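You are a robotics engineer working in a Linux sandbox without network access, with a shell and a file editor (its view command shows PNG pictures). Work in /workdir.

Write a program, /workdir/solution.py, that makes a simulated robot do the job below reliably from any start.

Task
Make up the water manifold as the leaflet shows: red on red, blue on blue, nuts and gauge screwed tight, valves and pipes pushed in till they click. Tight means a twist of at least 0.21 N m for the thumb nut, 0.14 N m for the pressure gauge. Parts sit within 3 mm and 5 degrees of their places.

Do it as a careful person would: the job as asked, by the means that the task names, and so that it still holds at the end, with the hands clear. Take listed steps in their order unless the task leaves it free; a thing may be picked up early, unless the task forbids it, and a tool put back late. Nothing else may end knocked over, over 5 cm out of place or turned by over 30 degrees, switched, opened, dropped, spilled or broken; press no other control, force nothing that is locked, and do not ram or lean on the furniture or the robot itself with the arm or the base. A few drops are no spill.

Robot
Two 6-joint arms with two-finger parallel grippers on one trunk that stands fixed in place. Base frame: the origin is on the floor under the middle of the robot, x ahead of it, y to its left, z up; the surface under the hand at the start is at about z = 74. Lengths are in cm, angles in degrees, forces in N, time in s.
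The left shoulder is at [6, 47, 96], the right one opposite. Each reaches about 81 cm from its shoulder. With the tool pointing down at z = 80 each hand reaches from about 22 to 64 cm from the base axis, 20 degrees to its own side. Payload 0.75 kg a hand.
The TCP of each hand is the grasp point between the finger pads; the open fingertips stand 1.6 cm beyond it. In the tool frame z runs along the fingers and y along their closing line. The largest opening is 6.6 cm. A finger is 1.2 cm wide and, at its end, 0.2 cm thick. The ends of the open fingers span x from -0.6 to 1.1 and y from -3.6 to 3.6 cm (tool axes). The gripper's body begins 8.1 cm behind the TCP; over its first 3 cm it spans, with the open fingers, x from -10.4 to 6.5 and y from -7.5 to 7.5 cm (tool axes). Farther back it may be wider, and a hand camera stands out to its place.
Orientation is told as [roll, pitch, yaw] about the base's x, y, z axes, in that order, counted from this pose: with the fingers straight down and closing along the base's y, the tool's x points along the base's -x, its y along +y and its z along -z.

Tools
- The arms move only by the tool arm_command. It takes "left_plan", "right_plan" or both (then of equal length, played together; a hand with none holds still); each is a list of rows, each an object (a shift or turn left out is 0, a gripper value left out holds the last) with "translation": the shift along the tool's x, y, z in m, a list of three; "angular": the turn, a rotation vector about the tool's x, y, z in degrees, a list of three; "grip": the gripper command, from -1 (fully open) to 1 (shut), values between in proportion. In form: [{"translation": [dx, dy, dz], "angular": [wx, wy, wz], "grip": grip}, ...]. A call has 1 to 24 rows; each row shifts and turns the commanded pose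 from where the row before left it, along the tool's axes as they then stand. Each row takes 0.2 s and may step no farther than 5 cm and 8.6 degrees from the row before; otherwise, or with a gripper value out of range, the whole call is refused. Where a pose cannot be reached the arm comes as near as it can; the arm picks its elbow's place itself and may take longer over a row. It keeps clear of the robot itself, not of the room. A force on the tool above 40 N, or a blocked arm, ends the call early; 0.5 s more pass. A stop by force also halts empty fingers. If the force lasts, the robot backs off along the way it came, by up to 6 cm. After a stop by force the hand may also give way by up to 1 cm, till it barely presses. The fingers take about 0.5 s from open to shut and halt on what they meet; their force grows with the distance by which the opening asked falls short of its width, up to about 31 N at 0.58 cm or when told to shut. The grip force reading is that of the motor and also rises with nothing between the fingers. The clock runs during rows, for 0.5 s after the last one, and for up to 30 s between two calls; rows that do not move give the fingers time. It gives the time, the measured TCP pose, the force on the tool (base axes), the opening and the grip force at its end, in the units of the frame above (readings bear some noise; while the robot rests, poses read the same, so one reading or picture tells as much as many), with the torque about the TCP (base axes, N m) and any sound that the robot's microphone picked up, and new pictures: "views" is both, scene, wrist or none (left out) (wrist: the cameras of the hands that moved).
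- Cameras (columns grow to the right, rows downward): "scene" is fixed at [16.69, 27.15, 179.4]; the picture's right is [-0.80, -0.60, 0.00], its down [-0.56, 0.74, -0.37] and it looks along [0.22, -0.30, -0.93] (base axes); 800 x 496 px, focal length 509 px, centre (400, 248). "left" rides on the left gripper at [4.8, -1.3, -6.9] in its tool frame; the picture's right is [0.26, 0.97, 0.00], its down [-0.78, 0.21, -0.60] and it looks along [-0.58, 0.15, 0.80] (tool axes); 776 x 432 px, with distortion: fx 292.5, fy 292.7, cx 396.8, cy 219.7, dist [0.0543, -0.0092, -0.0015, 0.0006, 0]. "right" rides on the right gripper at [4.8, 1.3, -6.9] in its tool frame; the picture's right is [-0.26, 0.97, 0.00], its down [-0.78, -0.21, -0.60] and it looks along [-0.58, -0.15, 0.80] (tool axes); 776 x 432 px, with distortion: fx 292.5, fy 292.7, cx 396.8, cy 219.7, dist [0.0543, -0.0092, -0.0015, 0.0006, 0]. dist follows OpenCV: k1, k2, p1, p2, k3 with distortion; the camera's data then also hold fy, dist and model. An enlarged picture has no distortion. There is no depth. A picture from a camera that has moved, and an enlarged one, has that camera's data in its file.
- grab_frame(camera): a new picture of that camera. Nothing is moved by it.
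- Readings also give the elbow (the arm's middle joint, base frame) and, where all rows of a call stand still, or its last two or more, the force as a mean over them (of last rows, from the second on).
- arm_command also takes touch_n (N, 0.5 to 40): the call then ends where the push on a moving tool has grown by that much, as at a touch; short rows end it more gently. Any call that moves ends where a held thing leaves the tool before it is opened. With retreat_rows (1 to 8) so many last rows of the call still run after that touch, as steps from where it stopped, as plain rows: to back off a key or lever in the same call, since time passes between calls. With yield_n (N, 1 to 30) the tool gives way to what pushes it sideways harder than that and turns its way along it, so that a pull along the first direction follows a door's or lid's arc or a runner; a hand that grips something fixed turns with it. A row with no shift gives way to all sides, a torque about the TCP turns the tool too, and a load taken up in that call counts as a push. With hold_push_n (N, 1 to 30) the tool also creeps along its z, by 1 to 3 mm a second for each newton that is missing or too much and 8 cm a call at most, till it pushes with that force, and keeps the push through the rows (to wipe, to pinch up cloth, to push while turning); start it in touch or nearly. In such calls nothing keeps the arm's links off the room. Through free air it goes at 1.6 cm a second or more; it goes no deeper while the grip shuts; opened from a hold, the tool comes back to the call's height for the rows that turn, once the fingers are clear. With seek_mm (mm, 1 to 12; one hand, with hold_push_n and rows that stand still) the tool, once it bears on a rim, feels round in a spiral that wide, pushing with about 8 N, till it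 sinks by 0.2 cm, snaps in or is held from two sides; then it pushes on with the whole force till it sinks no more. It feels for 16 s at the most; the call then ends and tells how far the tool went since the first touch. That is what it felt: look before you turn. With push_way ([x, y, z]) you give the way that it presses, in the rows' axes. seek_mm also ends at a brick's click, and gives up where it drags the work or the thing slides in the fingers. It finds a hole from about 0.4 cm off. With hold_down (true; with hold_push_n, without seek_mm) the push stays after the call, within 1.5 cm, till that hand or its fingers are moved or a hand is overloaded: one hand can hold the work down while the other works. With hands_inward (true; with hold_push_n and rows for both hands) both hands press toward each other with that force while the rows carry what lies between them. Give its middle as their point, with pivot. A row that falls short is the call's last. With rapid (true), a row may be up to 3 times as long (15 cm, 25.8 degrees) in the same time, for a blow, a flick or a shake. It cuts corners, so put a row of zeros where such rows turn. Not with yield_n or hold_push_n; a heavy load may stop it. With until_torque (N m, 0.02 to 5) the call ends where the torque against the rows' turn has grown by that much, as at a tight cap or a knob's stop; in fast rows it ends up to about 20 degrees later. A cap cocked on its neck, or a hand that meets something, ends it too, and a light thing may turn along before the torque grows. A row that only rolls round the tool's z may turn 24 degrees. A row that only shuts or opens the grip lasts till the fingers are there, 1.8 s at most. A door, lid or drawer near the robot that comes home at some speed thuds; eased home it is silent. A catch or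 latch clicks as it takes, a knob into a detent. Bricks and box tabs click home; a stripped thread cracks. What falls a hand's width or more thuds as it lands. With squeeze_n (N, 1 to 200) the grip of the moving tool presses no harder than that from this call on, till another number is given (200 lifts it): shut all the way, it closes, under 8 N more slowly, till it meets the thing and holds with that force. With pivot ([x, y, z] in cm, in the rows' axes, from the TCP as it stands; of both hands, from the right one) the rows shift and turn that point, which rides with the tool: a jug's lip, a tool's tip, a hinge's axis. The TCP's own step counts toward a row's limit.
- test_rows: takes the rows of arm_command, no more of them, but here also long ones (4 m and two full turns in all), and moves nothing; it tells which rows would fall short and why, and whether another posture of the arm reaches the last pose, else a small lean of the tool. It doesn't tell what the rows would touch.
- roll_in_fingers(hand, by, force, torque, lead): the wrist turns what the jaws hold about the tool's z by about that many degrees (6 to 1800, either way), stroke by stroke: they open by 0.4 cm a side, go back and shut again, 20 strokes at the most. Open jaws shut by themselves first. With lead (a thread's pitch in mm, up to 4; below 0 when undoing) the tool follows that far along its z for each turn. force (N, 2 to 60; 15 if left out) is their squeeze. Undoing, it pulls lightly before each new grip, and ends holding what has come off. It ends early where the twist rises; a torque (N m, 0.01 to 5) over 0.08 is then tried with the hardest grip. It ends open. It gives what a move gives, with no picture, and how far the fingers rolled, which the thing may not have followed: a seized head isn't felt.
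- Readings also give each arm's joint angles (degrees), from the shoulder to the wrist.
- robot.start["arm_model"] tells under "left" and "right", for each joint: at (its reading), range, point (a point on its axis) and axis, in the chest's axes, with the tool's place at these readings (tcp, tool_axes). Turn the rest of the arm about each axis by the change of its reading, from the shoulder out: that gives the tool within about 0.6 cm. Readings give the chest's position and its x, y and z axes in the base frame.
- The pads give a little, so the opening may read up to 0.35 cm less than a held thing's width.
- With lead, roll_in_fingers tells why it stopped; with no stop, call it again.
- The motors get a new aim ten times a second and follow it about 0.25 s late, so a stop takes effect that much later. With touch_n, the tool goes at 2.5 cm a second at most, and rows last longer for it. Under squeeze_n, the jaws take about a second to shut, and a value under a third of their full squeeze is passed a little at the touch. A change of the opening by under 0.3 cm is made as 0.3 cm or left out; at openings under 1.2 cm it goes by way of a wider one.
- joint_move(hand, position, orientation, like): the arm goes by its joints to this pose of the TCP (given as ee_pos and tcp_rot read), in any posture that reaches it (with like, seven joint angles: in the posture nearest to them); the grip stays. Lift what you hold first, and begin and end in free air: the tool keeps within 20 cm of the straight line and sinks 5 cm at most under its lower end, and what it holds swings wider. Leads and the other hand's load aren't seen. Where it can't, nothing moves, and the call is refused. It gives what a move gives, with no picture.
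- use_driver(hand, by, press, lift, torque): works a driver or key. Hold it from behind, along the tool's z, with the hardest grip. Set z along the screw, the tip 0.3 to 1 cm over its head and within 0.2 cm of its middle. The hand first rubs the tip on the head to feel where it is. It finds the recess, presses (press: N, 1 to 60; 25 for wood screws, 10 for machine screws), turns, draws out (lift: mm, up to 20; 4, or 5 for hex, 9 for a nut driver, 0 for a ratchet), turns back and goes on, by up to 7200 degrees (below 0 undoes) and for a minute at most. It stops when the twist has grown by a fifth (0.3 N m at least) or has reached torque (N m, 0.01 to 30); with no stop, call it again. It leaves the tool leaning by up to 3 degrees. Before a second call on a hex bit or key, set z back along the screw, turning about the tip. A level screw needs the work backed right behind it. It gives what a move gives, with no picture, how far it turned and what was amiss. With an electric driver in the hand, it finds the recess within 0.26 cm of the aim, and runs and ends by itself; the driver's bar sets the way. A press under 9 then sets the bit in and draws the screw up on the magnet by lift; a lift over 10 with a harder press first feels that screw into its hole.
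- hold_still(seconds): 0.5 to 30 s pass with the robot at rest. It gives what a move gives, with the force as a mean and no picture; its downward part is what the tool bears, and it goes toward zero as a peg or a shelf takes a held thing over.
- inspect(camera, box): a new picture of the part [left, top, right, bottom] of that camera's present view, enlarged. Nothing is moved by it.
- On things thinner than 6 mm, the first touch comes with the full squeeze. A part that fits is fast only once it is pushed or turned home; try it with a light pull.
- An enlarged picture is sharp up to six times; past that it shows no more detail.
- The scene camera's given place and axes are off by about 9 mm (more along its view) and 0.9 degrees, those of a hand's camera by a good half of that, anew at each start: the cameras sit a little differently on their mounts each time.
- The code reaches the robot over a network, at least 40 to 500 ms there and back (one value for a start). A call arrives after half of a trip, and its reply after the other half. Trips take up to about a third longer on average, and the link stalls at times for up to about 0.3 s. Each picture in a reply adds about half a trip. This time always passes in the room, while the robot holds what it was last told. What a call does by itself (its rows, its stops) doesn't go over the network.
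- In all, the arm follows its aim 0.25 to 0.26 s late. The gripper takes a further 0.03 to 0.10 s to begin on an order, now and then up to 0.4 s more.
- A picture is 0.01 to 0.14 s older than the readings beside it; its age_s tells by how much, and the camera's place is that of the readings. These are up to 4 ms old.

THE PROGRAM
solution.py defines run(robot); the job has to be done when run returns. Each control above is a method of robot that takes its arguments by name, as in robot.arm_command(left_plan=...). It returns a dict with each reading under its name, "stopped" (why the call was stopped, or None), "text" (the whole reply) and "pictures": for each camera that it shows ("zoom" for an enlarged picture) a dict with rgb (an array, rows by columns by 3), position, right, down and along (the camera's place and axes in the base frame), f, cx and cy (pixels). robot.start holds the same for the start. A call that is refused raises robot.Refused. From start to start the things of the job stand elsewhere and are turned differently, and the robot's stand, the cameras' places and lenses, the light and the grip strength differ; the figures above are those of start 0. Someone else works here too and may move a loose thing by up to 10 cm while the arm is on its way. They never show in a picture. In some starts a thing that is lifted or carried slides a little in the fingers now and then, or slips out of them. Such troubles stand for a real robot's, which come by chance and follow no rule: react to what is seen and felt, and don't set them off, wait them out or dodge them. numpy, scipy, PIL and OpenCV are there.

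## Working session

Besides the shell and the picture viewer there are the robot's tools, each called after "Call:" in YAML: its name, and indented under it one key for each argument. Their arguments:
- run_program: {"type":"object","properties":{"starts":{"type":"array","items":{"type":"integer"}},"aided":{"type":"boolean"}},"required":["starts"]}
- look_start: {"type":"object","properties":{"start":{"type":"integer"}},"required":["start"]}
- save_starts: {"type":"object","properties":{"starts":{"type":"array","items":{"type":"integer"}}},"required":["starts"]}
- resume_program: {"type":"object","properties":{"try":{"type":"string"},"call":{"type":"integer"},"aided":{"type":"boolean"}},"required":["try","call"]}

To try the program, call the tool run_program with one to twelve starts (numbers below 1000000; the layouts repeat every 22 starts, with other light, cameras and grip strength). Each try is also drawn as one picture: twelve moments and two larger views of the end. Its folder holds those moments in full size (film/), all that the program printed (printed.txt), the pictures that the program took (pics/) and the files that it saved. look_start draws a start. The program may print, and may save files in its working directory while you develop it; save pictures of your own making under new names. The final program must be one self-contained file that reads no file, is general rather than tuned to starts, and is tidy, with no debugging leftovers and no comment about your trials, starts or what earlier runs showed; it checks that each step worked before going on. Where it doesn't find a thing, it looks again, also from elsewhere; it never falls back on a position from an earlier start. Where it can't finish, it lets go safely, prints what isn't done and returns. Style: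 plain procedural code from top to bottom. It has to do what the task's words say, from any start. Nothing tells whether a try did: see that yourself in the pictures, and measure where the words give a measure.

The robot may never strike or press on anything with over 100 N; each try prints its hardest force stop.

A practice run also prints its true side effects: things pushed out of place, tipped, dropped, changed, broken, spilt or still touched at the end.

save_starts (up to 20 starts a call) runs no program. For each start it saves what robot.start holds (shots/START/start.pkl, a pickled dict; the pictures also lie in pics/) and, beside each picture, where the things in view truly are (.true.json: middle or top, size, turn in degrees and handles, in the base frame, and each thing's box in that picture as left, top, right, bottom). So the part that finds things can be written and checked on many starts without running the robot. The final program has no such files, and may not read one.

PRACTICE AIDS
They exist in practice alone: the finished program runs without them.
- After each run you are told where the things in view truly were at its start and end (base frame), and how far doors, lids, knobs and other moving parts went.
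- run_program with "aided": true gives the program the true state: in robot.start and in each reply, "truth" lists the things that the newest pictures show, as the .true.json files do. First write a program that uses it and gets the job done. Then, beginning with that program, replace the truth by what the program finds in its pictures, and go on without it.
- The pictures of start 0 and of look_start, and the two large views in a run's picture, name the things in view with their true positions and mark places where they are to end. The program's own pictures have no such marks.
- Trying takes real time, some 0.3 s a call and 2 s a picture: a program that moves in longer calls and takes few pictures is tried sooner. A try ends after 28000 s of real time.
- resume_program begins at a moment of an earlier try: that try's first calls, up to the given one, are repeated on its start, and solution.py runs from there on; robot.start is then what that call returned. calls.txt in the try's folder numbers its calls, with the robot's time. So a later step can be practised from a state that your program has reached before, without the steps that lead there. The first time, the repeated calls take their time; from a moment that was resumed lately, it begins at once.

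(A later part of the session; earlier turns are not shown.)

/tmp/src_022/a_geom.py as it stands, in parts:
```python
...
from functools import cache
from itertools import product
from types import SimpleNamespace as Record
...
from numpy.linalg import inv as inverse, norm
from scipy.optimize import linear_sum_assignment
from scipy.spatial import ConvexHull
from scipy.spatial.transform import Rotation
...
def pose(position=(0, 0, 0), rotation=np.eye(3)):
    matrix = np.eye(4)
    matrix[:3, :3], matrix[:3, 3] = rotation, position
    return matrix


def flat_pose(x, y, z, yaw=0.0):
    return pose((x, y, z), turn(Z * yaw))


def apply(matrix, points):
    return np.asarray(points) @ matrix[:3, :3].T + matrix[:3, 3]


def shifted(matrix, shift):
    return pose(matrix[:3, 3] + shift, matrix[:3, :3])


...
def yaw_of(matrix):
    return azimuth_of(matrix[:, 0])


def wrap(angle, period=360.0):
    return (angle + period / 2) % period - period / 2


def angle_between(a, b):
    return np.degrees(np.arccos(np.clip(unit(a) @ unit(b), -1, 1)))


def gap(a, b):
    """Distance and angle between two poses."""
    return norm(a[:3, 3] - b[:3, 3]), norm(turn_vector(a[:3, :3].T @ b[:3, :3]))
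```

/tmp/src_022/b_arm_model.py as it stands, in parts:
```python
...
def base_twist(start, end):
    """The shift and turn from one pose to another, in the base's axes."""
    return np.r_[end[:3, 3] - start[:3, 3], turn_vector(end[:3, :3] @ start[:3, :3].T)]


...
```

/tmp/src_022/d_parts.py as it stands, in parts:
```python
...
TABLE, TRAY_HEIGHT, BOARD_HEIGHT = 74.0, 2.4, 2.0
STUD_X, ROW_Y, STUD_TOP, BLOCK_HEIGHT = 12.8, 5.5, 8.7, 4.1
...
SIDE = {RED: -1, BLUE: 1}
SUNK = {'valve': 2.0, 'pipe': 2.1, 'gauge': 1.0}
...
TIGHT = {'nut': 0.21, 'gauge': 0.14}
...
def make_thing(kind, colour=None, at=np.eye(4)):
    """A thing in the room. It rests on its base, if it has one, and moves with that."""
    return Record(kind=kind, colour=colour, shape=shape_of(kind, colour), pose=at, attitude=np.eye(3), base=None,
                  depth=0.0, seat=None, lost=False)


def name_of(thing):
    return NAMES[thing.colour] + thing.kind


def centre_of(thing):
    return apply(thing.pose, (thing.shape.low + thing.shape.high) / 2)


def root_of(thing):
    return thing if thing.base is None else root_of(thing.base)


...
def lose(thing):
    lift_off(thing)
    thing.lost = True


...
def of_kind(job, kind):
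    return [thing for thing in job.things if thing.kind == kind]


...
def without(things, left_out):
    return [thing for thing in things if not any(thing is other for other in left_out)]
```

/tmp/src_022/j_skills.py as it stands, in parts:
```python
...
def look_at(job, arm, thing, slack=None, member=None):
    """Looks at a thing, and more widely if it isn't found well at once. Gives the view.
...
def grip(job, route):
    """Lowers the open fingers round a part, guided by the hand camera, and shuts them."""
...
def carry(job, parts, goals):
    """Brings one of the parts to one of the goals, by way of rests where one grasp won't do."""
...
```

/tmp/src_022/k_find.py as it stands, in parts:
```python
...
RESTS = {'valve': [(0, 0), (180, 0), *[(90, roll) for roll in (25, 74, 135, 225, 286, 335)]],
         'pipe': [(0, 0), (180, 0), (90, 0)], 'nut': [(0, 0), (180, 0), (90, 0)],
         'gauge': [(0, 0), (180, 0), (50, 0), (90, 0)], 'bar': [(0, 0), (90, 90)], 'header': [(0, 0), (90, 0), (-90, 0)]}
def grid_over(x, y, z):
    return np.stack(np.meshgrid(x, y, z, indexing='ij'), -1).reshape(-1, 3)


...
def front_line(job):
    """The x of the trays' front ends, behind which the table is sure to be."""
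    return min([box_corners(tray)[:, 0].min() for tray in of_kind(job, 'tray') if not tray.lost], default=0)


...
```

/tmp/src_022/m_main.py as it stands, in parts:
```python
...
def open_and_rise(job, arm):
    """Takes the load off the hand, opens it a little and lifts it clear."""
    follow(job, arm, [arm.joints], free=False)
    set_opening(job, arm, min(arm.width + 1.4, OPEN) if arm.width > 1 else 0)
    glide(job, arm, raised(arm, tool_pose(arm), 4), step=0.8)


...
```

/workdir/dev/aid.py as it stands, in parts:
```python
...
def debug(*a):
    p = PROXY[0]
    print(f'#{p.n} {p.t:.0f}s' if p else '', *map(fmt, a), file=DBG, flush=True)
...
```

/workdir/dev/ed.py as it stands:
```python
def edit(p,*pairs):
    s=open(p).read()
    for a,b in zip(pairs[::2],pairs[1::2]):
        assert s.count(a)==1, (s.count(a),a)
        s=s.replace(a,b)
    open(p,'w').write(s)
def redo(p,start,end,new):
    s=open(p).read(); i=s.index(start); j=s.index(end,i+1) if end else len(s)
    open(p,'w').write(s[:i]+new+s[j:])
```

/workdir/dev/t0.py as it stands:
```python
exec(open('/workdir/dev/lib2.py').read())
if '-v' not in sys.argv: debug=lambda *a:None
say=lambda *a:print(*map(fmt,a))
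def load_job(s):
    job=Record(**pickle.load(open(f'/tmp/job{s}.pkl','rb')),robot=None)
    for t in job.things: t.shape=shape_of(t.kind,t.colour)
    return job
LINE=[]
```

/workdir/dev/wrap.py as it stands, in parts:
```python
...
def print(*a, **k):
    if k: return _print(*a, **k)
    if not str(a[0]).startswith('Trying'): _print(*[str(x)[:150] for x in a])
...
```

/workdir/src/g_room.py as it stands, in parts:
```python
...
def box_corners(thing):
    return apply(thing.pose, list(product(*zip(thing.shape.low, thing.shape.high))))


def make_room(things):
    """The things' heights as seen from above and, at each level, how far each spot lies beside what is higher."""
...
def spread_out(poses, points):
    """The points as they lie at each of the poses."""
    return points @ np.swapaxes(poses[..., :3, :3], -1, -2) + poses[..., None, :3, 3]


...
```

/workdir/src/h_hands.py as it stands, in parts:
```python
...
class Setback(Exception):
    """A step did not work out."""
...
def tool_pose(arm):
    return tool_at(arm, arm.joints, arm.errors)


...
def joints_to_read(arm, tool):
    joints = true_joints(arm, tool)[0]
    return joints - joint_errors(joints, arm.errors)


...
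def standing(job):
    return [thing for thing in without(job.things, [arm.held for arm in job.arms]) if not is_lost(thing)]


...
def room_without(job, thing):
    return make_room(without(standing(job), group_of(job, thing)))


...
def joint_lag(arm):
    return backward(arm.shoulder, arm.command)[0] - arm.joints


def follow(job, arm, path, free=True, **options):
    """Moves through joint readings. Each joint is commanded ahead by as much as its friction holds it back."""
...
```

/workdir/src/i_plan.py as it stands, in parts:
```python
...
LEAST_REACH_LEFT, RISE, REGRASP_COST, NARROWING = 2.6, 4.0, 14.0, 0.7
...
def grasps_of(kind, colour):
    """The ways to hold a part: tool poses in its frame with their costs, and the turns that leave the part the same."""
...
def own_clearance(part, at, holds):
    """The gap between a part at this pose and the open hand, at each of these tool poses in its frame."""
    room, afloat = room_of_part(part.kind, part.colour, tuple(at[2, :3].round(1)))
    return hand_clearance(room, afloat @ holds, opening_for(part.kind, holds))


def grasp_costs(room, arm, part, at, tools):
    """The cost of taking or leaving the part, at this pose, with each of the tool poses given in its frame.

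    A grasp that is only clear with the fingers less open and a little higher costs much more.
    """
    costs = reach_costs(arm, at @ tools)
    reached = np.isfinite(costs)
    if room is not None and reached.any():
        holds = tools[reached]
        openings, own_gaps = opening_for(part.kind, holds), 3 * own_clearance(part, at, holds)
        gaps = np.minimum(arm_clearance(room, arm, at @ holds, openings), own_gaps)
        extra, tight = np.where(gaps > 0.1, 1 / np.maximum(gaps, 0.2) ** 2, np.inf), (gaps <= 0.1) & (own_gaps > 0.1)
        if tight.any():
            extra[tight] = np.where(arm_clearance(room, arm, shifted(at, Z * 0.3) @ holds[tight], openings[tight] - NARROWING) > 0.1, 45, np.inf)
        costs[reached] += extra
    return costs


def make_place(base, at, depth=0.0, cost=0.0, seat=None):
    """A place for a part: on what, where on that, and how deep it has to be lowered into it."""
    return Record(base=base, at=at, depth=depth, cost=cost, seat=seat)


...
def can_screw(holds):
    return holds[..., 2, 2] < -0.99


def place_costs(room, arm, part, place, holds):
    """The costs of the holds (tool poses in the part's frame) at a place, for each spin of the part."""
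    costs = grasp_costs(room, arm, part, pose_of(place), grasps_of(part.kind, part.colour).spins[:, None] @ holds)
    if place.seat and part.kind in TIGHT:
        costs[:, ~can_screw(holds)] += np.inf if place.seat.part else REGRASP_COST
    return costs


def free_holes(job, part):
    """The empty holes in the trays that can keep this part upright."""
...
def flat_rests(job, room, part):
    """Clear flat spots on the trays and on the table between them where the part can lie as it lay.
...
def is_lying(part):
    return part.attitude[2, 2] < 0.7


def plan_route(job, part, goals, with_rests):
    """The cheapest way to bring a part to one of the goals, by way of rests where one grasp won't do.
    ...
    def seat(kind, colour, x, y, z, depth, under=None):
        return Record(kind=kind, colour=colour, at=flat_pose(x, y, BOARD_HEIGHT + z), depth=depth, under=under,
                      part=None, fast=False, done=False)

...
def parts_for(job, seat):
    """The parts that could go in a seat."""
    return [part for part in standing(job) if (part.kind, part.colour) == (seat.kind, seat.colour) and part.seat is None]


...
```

```bash
cd /workdir; grep -h -A1 " drag " runs/022_start2[3-9]/debug.txt | grep -v "^--" | awk 'NR%2==0' | sed 's/.*dragged//' | awk 'NR%3==0' | head -40
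```

```text
#458 891s   lag r [51. 38. 79.  3. 63. 98.] [-0. -1. -1. -0.  1.  1.] [-0.23 -2.56 -1.34 -0.24  0.33  0.23] [-0.22 -1.05 -1.84 -0.34  0.91  0.21] None
#477 917s   lag r [60. 42. 72.  4. 65. 83.] [-0. -1. -1. -0.  1.  1.] [-0.24 -2.56 -1.52 -0.39  0.33  0.58] [-0.3  -0.86 -2.03 -0.25  0.76  0.18] None
#498 951s   lag r [  47.   44.   69.   -6.   61. -122.] [-0. -1. -1.  1.  1. -1.] [-0.25 -2.5  -1.81 -0.04  0.63 -0.17] [-0.23 -0.96 -1.72 -0.24  0.7   0.32] None
#521 991s   lag l [-56.  21. 112.  17.  42. -66.] [-0. -1. -1. -1.  1.  1.] [-0.09 -1.4  -0.22 -0.7  -0.37  0.55] [-0.2  -0.12 -0.11 -0.09 -0.04 -0.05] None
 [-0.38 -0.38  0.27 -0.62  0.9   2.26] [ 0.63 -1.11  0.77  0.91 -0.59  2.11] [2.6, -14.0, -11.2]
 [ 0.03 -0.1   0.23 -0.15  0.16  2.93] [ 0.08 -0.8   0.47  0.51 -0.43  2.62] [4.5, -10.7, -5.9]
 [-0.02  0.1  -0.16  0.31  0.27  3.53] [ 0.03 -1.46  0.34  0.27 -0.25  3.48] [6.6, -10.1, -10.1]
#155 268s   lag l [ -33.   10.  128.   -2.   43. -103.] [-0. -1. -1.  0.  1. -0.] [-0.13 -1.53 -0.77  0.06  0.53 -0.14] [-0.13 -1.03 -0.32 -0.06  0.27 -0.16] None
#175 297s   lag l [-48.  15. 122.  -3.  44. -94.] [-0. -1. -1.  1.  1. -1.] [-0.15 -1.85 -0.64  0.02  0.17 -0.15] [-0.15 -0.93 -0.27 -0.07 -0.09 -0.02] None
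 [ 0.03  0.31 -0.19 -0.08  0.58  3.23] [-0.19 -1.15  0.17  0.77 -0.05  2.43] [7.6, -8.1, -8.4]
 [-0.04  0.5  -0.3   0.16  0.45  2.79] [-0.15  0.79 -0.78  0.14  0.61  2.49] [-10.3, 5.7, -0.3]
 [ 0.09  0.73 -0.27  0.23  0.8   2.8 ] [-0.72  0.7  -0.39  0.26 -0.15  2.02] [-11.8, 8.6, 1.4]
 [ 1.19 -0.45 -0.2  -0.52 -0.83  0.59] [ 1.26 -0.89  0.69  0.82  0.31  1.23] [12.3, 14.2, -1.1]
 [-0.09 -0.13 -0.35  0.06 -0.24 -3.12] [ 0.25  0.76 -0.41 -0.48  0.71 -2.59] [-6.8, 9.9, -0.4]
 [ 0.01 -0.28 -0.19  0.4  -0.21 -1.72] [ 0.43 -1.41  0.48  0.16  0.06 -1.61] [15.4, -10.0, -9.2]
 [ 0.01  0.32 -0.17  0.35  0.18 -2.08] [-0.42 -1.52  0.31 -0.41 -0.37 -2.26] [13.1, -4.2, -10.5]
 [-0.5   0.16 -0.19  1.32  0.2  -2.62] [ 0.27  1.11 -0.67 -0.04 -0.41 -2.25] [-12.9, 21.0, 6.2]
 [ 0.24 -0.04 -0.14  0.48 -0.08 -2.71] [-0.07 -1.72  0.85 -0.48 -0.4  -2.43] [14.1, -6.9, -8.1]
 [-0.06  0.12 -0.42  0.09  0.22 -1.83] [-0.18 -1.3   0.56 -0.35  0.17 -1.85] [12.1, 17.3, -6.0]
 [ 0.16  0.01 -0.28 -0.46  0.22 -2.59] [ 0.83  0.48 -0.57  0.2   0.19 -2.05] [-9.9, -15.7, -0.5]
```

```bash
cd /workdir && grep -h "dragged" runs/022_start*/debug.txt | sed 's/.*dragged//' | awk 'NR%4==0' | head -24
```

```text
 [-0.47  0.58 -0.05  0.93  0.83 -3.  ] [-0.61 -1.52  0.67 -1.23  0.24 -3.05] [5.3, 18.4, -1.3]
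 [ 0.02 -0.14 -0.2   0.26 -0.07  1.  ] [-0.44 -1.5   0.6  -0.51 -0.36  0.8 ] [11.7, -11.4, -10.5]
 [-0.36 -0.39  0.11 -0.25  0.59  1.62] [ 0.57 -1.05  0.55  0.9  -0.4   1.55] [1.4, -10.8, -6.5]
 [-0.27  0.51 -0.24  0.6   1.1   2.33] [-0.32  0.79 -0.74  0.51 -0.24  1.92] [-10.5, 8.1, 1.3]
 [ 0.03  0.31 -0.19 -0.08  0.58  3.23] [-0.19 -1.15  0.17  0.77 -0.05  2.43] [7.6, -8.1, -8.4]
 [ 0.09  0.73 -0.27  0.23  0.8   2.8 ] [-0.72  0.7  -0.39  0.26 -0.15  2.02] [-11.8, 8.6, 1.4]
 [-0.09 -0.13 -0.35  0.06 -0.24 -3.12] [ 0.25  0.76 -0.41 -0.48  0.71 -2.59] [-6.8, 9.9, -0.4]
 [ 0.01  0.32 -0.17  0.35  0.18 -2.08] [-0.42 -1.52  0.31 -0.41 -0.37 -2.26] [13.1, -4.2, -10.5]
 [ 0.24 -0.04 -0.14  0.48 -0.08 -2.71] [-0.07 -1.72  0.85 -0.48 -0.4  -2.43] [14.1, -6.9, -8.1]
 [ 0.33 -0.39 -0.17 -0.51  0.31 -3.14] [ 0.85 -1.03 -0.27  0.15 -0.18 -2.56] [-5.7, -10.5, -5.9]
 [ 0.21 -0.13  0.17 -0.37 -0.2   2.79] [-0.66 -1.19  0.93 -0.05 -0.12  2.35] [11.7, -12.9, -3.4]
 [ 0.1   0.04  0.12 -0.42 -0.09  3.38] [-0.63 -0.31  0.81  0.28  0.17  2.86] [8.5, -10.0, -3.2]
 [0.02 0.09 0.09 0.47 0.11 2.71] [-0.75  1.32 -0.51 -0.27 -0.66  2.37] [-9.1, 21.6, 8.5]
```

```bash
cd /workdir && cat > src/l_board.py <<'EOF'
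# ---------------------------------------------------------------- sliding the board into reach

FRICTION_RADIUS, REGRIP_COST = 14.0, 9.0
POCKETS, LATTICE = grid_over((-STUD_X, STUD_X), (-ROW_Y, ROW_Y), 0), np.array([1.25, 1.25, 5.0])


def board_poses(states):
    return np.array([flat_pose(x, y, TABLE, yaw) for x, y, yaw in states])


def board_clearance(job, poses):
    """The gap between the board and the trays or the table's front, at each of these poses."""
    corners = spread_out(poses, grid_over((-16.5, 16.5), (-10, 10), 0))
    gaps = [SIDE[tray.colour] * apply(inverse(tray.pose), corners)[..., 1] - 20.2 for tray in of_kind(job, 'tray')]
    return np.min([*gaps, corners[..., 0] - front_line(job) + 9], (0, 2))


def seat_costs(job, seat, poses):
    """How awkward it is to fill a seat, for each of these poses of the board."""
    grasps, part = grasps_of(seat.kind, seat.colour), make_thing(seat.kind, seat.colour)
    clear = own_clearance(part, np.eye(4), grasps.tools) > 0.04
    holds, places = grasps.tools[clear], [make_place(Record(pose=at), seat.at, seat=seat) for at in poses]
    placing = np.array([[place_costs(None, arm, part, place, holds).min(0) for arm in job.arms] for place in places])
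    picks = [[grasp_costs(None, arm, other, other.pose, grasps.spins[:, None] @ holds).min(0) for arm in job.arms]
             for other in parts_for(job, seat)]
    fetching = np.min(picks + [np.full(placing.shape[1:], REGRASP_COST * (1.5 if seat.kind in ('valve', 'pipe') else 4))], 0)
    costs = (placing + fetching + grasps.costs[clear]).min((1, 2))
    return np.minimum(costs + (placing[..., can_screw(holds)].min((1, 2)) if seat.kind in TIGHT else 0), 200)


def crowding_costs(job, poses):
    return 5 * np.maximum(2 - board_clearance(job, poses), 0) ** 2


def working_costs(job, poses):
    """How awkward the whole job is, for each of these poses of the board."""
    return sum(seat_costs(job, seat, poses) for seat in job.seats)


def slide_moves(job, states, shape):
    """The moves between the lattice's poses that a hand on one pocket can make: from, to and their costs.

    The fingers can hardly twist the board, so it has to turn as its friction makes it trail behind the hand.
    """
    poses, cells = board_poses(states), np.indices(shape).reshape(3, -1).T
    pockets, moves = spread_out(poses, POCKETS), []
    away = np.min([norm((pockets - arm.shoulder)[..., :2], axis=-1) for arm in job.arms], 0)
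    effort = 1 + (np.maximum(away - 52, 0) / 3) ** 2 + 2 * crowding_costs(job, poses)[:, None]
    levers = pockets - poses[:, None, :3, 3]
    for step in [np.array(step) for step in product(range(-2, 3), repeat=3) if step > (0, 0, 0)]:
        starts = np.flatnonzero(((cells + step >= 0) & (cells + step < shape))[:, :2].all(1))
        ends = np.ravel_multi_index((cells[starts] + step).T, shape, mode='wrap')
        move = step * LATTICE * (1, 1, np.radians(FRICTION_RADIUS))
        twist = np.abs(move[2] - np.cross(levers[starts] + levers[ends], move)[..., 2] / 2 / FRICTION_RADIUS) / norm(move)
        costs = 0.05 * norm(move) * (effort[starts] + effort[ends]) * (1 + (twist / 0.1) ** 2)
        row, pocket = np.nonzero((twist < 0.2) & (away[starts] < 63) & (away[ends] < 63))
        moves.append((starts[row] + pocket * len(states), ends[row] + pocket * len(states), costs[row, pocket]))
    return moves


def plan_slides(job):
    """For a lattice of board poses, held at each pocket or free: the cost left to a good working place, and the next node."""
    corner = np.array([front_line(job), np.mean([centre_of(tray)[1] for tray in of_kind(job, 'tray')]), 0])
    axes = [corner[0] + np.arange(3, 36, LATTICE[0]), corner[1] + np.arange(-12.5, 13, LATTICE[1]), np.arange(-180, 180, LATTICE[2])]
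    states, shape = grid_over(*axes), [len(axis) for axis in axes]
    poses, count = board_poses(states), len(states)
    samples = [corner[0] + np.array([5.5, 8, 10.5, 13]), corner[1] + np.array([-2.5, 0, 2.5]), np.arange(-180, 181, 15)]
    tried = board_poses(grid_over(*samples))
    roomy, costs = board_clearance(job, tried) > -2, np.full(len(tried), 300.0)
    costs[roomy] = working_costs(job, tried[roomy])
    final = interpn(samples, costs.reshape(4, 3, -1), states, bounds_error=False, fill_value=1e4) + crowding_costs(job, poses)
    free, goal = np.arange(count) + len(POCKETS) * count, (len(POCKETS) + 1) * count
    links = slide_moves(job, states, shape) + [(free, np.full(count, goal), final)]
    links += [(free, np.arange(count) + pocket * count, np.full(count, REGRIP_COST / 2)) for pocket in range(len(POCKETS))]
    starts, ends, weights = map(np.concatenate, zip(*links))
    left, onward = dijkstra(csr_matrix((weights, (starts, ends)), (goal + 1, goal + 1)), False, goal, return_predecessors=True)
    return Record(states=states, poses=poses, left=left, onward=onward)


def slides_ahead(slides, board, pocket):
    """The cost that is left with a hold on this pocket, the board's way to its place, and the part of it that is for this hold."""
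    offsets, count = slides.states - np.r_[board.pose[:2, 3], yaw_of(board.pose)], len(slides.states)
    nodes = [pocket * count + norm(wrap(offsets) / LATTICE, axis=1).argmin()]
    while slides.onward[nodes[-1]] >= 0:
        nodes.append(slides.onward[nodes[-1]])
    layers, cells = np.divmod(np.array(nodes[1:-1], int), count)
    return slides.left[nodes[0]], slides.poses[cells], slides.poses[cells[np.logical_and.accumulate(layers == pocket)]]


def in_the_way(job, board, path):
    """The loose parts that the board would run into."""
    return [thing for thing in standing(job) if thing.kind in RESTS and root_of(thing).kind != 'tray'
            and (np.abs(spread_out(inverse(path), box_corners(thing)))[..., :2] < board.shape.high[:2] + 2.5).all(-1).any()]


def next_slide(job, slides, board):
    """The arm and the hold on a pocket with which to slide the board on; None once that is not worth it."""
    room, grasps, options = room_without(job, board), grasps_of('board', None), []
    here = (working_costs(job, board.pose[None]) + crowding_costs(job, board.pose[None]))[0]
    for pocket, point in enumerate(POCKETS):
        left, path, stretch = slides_ahead(slides, board, pocket)
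        near = norm((grasps.tools[:, :3, 3] - point)[:, :2], axis=1) < 2
        for arm in job.arms * bool(len(stretch) and left + REGRIP_COST / 2 < here):
            costs = np.array([grasp_costs(None, arm, board, at, grasps.tools[near]) for at in [board.pose, *stretch]])
            totals = np.where(np.logical_and.accumulate(np.isfinite(costs)), np.minimum(costs, 20), 25).mean(0)
            totals += 0.3 * grasp_costs(make_room([]) if len(room.tops) == 0 else room, arm, board, board.pose, grasps.tools[near])
            totals += grasps.costs[near] + np.where(np.isfinite(costs[1]), 0, np.inf) + job.doubt * job.random.random()
            options.append(Record(cost=left + totals.min(), part=board, arm=arm, hold=grasps.tools[near][totals.argmin()],
                                  spin=np.eye(4), room=room, pocket=pocket, path=path))
    best = min(options, key=lambda option: option.cost, default=None)
    say('slide?', board.pose[:2, 3], yaw_of(board.pose), 'here', here, best and (best.arm.name, best.pocket, round(best.cost), best.path[-1][:2, 3], round(yaw_of(best.path[-1]))))  #dbg
    return best if best and np.isfinite(best.cost) else None


def flattened(at):
    return flat_pose(*at[:2, 3], 0, yaw_of(at))


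def drag_board(job, slides, route):
    """Slides the gripped board along its way, a short stretch and a look at a time, as far as this hold serves."""
    arm, board = route.arm, route.part
    for _ in range(14):
        hold = flattened(inverse(board.pose) @ tool_pose(arm) @ inverse(route.hold)) @ route.hold
        stretch = slides_ahead(slides, board, route.pocket)[2][:3]
        path = list(takewhile(lambda at: np.isfinite(grasp_costs(route.room, arm, board, at, route.hold[None])[0]), stretch))
        debug('drag', board.pose[:2, 3], yaw_of(board.pose), 'slip', base_twist(route.hold, hold), len(stretch), len(path), arm.width, board_clearance(job, board.pose[None]))  #dbg
        if not path or max(np.divide(gap(hold, route.hold), (0.9, 14))) > 1:
            return
        stations = [joints_to_read(arm, at @ hold) for at in [board.pose, *path]]
        reply = follow(job, arm, np.concatenate([np.linspace(a, b, 3)[1:] for a, b in zip(stations, stations[1:])]), free=False)
        board.pose = shifted(flattened(tool_pose(arm) @ inverse(hold)), Z * TABLE)
        look_at(job, arm, board, (0.4, 0.4, 0, 0, 0, 2.5))
        debug('  dragged', base_twist(path[-1], board.pose), joint_lag(arm) - arm.bias)  #dbg
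        if reply['short']:
            return


def place_board(job):
    """Slides the empty board to where the arms reach it well, after stowing the loose parts that are in its way."""
    board, slides = of_kind(job, 'board')[0], plan_slides(job)
    for _ in range(24):
        route = next_slide(job, slides, board)
        lying = [part for part in standing(job) if part.kind in SUNK and is_lying(part)]
        blocking = in_the_way(job, board, route.path) if route else []
        if stow(job, without(lying, blocking) + blocking):
            continue
        if blocking:
            raise Setback(f'the {name_of(blocking[0])} is in the way of the board')
        if not route:
            break
        if approach(job, route):
            grip(job, route)
            drag_board(job, slides, route)
            open_and_rise(job, route.arm)
            look_at(job, route.arm, board)
    job.board_placed = True


def stow(job, parts):
    """Moves the part that is easiest to move into a hole of a tray, or on top of one; tells whether one could be moved."""
    options = []
    for part in parts:
        places = free_holes(job, part) or [place for place in flat_rests(job, room_without(job, part), part) if place.base.kind == 'tray']
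        for place in places:
            place.cost += 6 * (part.colour not in (None, place.base.colour))
        options.append((plan_route(job, part, places, True).cost, part, places))
    cost, part, places = min(options, key=lambda option: option[0], default=(np.inf, None, None))
    if np.isfinite(cost):
        carry(job, [part], places)
    return np.isfinite(cost)


EOF
python3 - <<'EOF'
import sys; sys.path.insert(0,'/workdir/dev')
from ed import *
edit('/workdir/src/l_board.py','grasp_costs(make_room([]) if len(room.tops) == 0 else room, arm','grasp_costs(room, arm')
edit('/workdir/src/a_geom.py','from itertools import product','from itertools import product, takewhile',
'from scipy.optimize import linear_sum_assignment\n','from scipy.interpolate import interpn\nfrom scipy.optimize import linear_sum_assignment\nfrom scipy.sparse import csr_matrix\nfrom scipy.sparse.csgraph import dijkstra\n')
EOF
cat > /tmp/s2.py <<'EOF'
exec(open('/workdir/dev/t0.py').read())
rnd=np.random.default_rng(0)
def drag_board(job,slides,r):
    board=r.part; n=0; worst=9; c=rnd.uniform(12,17)
    for _ in range(14):
        stretch=slides_ahead(slides,board,r.pocket)[2][:3]
        path=list(takewhile(lambda at: np.isfinite(grasp_costs(r.room,r.arm,board,at,r.hold[None])[0]), stretch))
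        if not path: break
        p=POCKETS[r.pocket]
        for at in path:
            goal=apply(at,p)+np.r_[rnd.normal(0,.3,2),0]
            for k in range(20,0,-1):
                pin=apply(board.pose,p); v=(goal-pin)/k; l=pin-board.pose[:3,3]
                w=np.cross(l,v)[2]/(c*c+l@l); vc=v-w*np.cross(Z,l)
                board.pose=flat_pose(*(board.pose[:3,3]+vc),yaw_of(board.pose)+np.degrees(w))
                worst=min(worst,board_clearance(job,board.pose[None])[0])
        n+=1
    LINE.append(f'{r.arm.name[0].upper()}{r.pocket}x{n}(lean{angle_between(r.hold[:3,2],-Z):.0f} gap{worst:.1f} ->{yaw_of(board.pose):.0f})')
approach=grip=open_and_rise=look_at=save_state=lambda *a:True
if '-v' not in sys.argv: say=lambda *a:None
def stow(job,parts):
    for p in parts: lose(p)
    return bool(parts)
for s in [int(a) for a in sys.argv[1:] if a!='-v']:
    job=load_job(s); board=of_kind(job,'board')[0]; t0=time.time(); LINE.clear()
    for a in job.arms: a.failures=[]
    p0=board.pose.copy(); place_board(job)
    print(s,p0[:2,3],round(yaw_of(p0)),'->',board.pose[:2,3],round(yaw_of(board.pose)),'cost %.0f gap %.1f'%(working_costs(job,board.pose[None])[0],board_clearance(job,board.pose[None])[0]),' '.join(LINE),'%.0fs'%(time.time()-t0),flush=True)
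EOF
(python3 /tmp/s2.py 23 24 25 26 27 > /tmp/o1 2>&1 &  python3 /tmp/s2.py 28 29 30 31 32 > /tmp/o2 2>&1; wait); cat /tmp/o1 /tmp/o2
```

```text
23 [42.64  9.99] -1 -> [39.95  7.44] 44 cost 104 gap 1.2 L1x3(lean0 gap2.2 ->18) L3x2(lean20 gap1.2 ->44) 18s
24 [50.9   1.45] -95 -> [33.78  0.59] -89 cost 26 gap 2.4 L0x2(lean0 gap1.5 ->-70) R2x2(lean0 gap1.6 ->-89) 18s
25 [47.73 15.23] -91 -> [32.73 12.13] -94 cost 41 gap 0.4 L1x2(lean0 gap1.0 ->-71) R2x14(lean10 gap1.1 ->-97) L1x3(lean0 gap0.4 ->-94) 18s
26 [44.28 18.87] 13 -> [33.1 15.9] 88 cost 36 gap 1.8 L1x1(lean0 gap2.7 ->22) L3x4(lean10 gap0.5 ->88) 19s
27 [49.4  -4.75] -85 -> [33.99 -3.77] -96 cost 38 gap 2.6 R2x2(lean0 gap2.1 ->-113) L0x1(lean0 gap2.2 ->-96) 18s
28 [49.22  8.4 ] -163 -> [39.13  9.11] -95 cost 78 gap 2.3 L2x4(lean0 gap2.1 ->-155) L0x5(lean20 gap1.5 ->-95) 19s
29 [46.36 -0.33] -91 -> [37.12  3.25] -119 cost 29 gap 1.4 R2x4(lean0 gap1.4 ->-119) 18s
30 [42.76  5.86] 89 -> [35.77  4.05] 105 cost 27 gap 2.6 L2x2(lean0 gap1.7 ->105) 17s
31 [48.21  4.29] -90 -> [32.48  4.94] -102 cost 30 gap 0.7 R2x2(lean0 gap1.2 ->-122) L0x3(lean0 gap0.7 ->-102) 19s
32 [47.77 -4.24] -90 -> [33.65 -3.75] -97 cost 25 gap 1.9 L0x2(lean0 gap1.3 ->-69) R2x6(lean0 gap1.4 ->-97) 18s
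```

```bash
cd /workdir && for s in 24 30 31; do echo == $s; grep -h -E " twist | stroke |centred" runs/022_start$s/debug.txt | cut -d' ' -f1,3- | awk '{k=$2; if(k==p && k=="twist" && n++>5) next; if(k!=p) n=0; p=k; print}' | head -42; done
```

```text
== 24
== 30
#245 centred, left 0.87
#246 stroke 0 0.48 2.94 [-0.26, 0.12, 0.12]
#248 stroke 1 0.46 2.94 [-0.27, 0.2, 0.13]
#250 stroke 2 0.48 3.13 [0.03, 0.12, 0.01]
#252 centred, left 0.60
#253 stroke 3 0.47 3.04 [-0.18, 0.09, 0.1]
#255 stroke 4 0.49 2.94 [-0.3, 0.21, 0.07]
#257 stroke 5 0.48 3.13 [-0.24, 0.32, 0.02]
#259 centred, left 0.29
#260 stroke 6 0.45 3.04 [0.34, -0.19, -0.02]
#262 stroke 7 0.50 2.96 [-0.05, 0.16, -0.03]
#265 centred, left 0.19
#269 twist 0.30 -73.31 2.27 2.96
#272 twist 0.30 -71.92 2.08 2.96
#275 twist 0.35 -70.82 2.18 2.96
#278 twist 0.33 -69.94 2.50 2.96
#281 twist 0.32 -68.47 2.23 2.96
#284 twist 0.36 -67.26 2.21 2.94
#287 twist 0.33 -66.48 2.64 2.94
#328 centred, left 0.87
#329 stroke 0 0.56 3.11 [0.14, 0.03, 0.0]
#331 stroke 1 0.51 2.92 [0.1, -0.02, -0.02]
#333 stroke 2 0.43 2.94 [0.28, 0.21, 0.06]
#336 centred, left 0.61
#337 stroke 3 0.37 2.92 [0.13, 0.26, 0.13]
#339 stroke 4 0.38 2.92 [0.17, 0.29, 0.15]
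#341 stroke 5 0.37 2.94 [-0.1, -0.18, 0.02]
#343 centred, left 0.32
#344 stroke 6 0.34 3.15 [0.19, 0.09, 0.01]
#346 stroke 7 0.42 2.77 [-0.27, -0.08, -0.05]
#351 centred, left 0.14
#355 twist 0.26 -72.26 2.05 3.07
#358 twist 0.09 -70.78 1.88 3.04
#361 twist 0.12 -68.11 1.43 3.00
#364 twist 0.09 -66.14 1.52 2.96
#367 twist 0.07 -63.99 1.61 2.94
#370 twist 0.08 -61.79 1.78 2.90
#373 twist 0.23 -59.72 1.99 2.88
#784 centred, left 0.73
#785 stroke 0 0.55 4.89 [-0.19, -0.01, 0.08]
#787 stroke 1 0.52 4.89 [0.4, -0.12, -0.02]
#789 stroke 2 0.51 4.89 [-0.29, 0.36, 0.02]
== 31grep: runs/022_start24/debug.txt: No such file or directory
grep: runs/022_start31/debug.txt: No such file or directory
```

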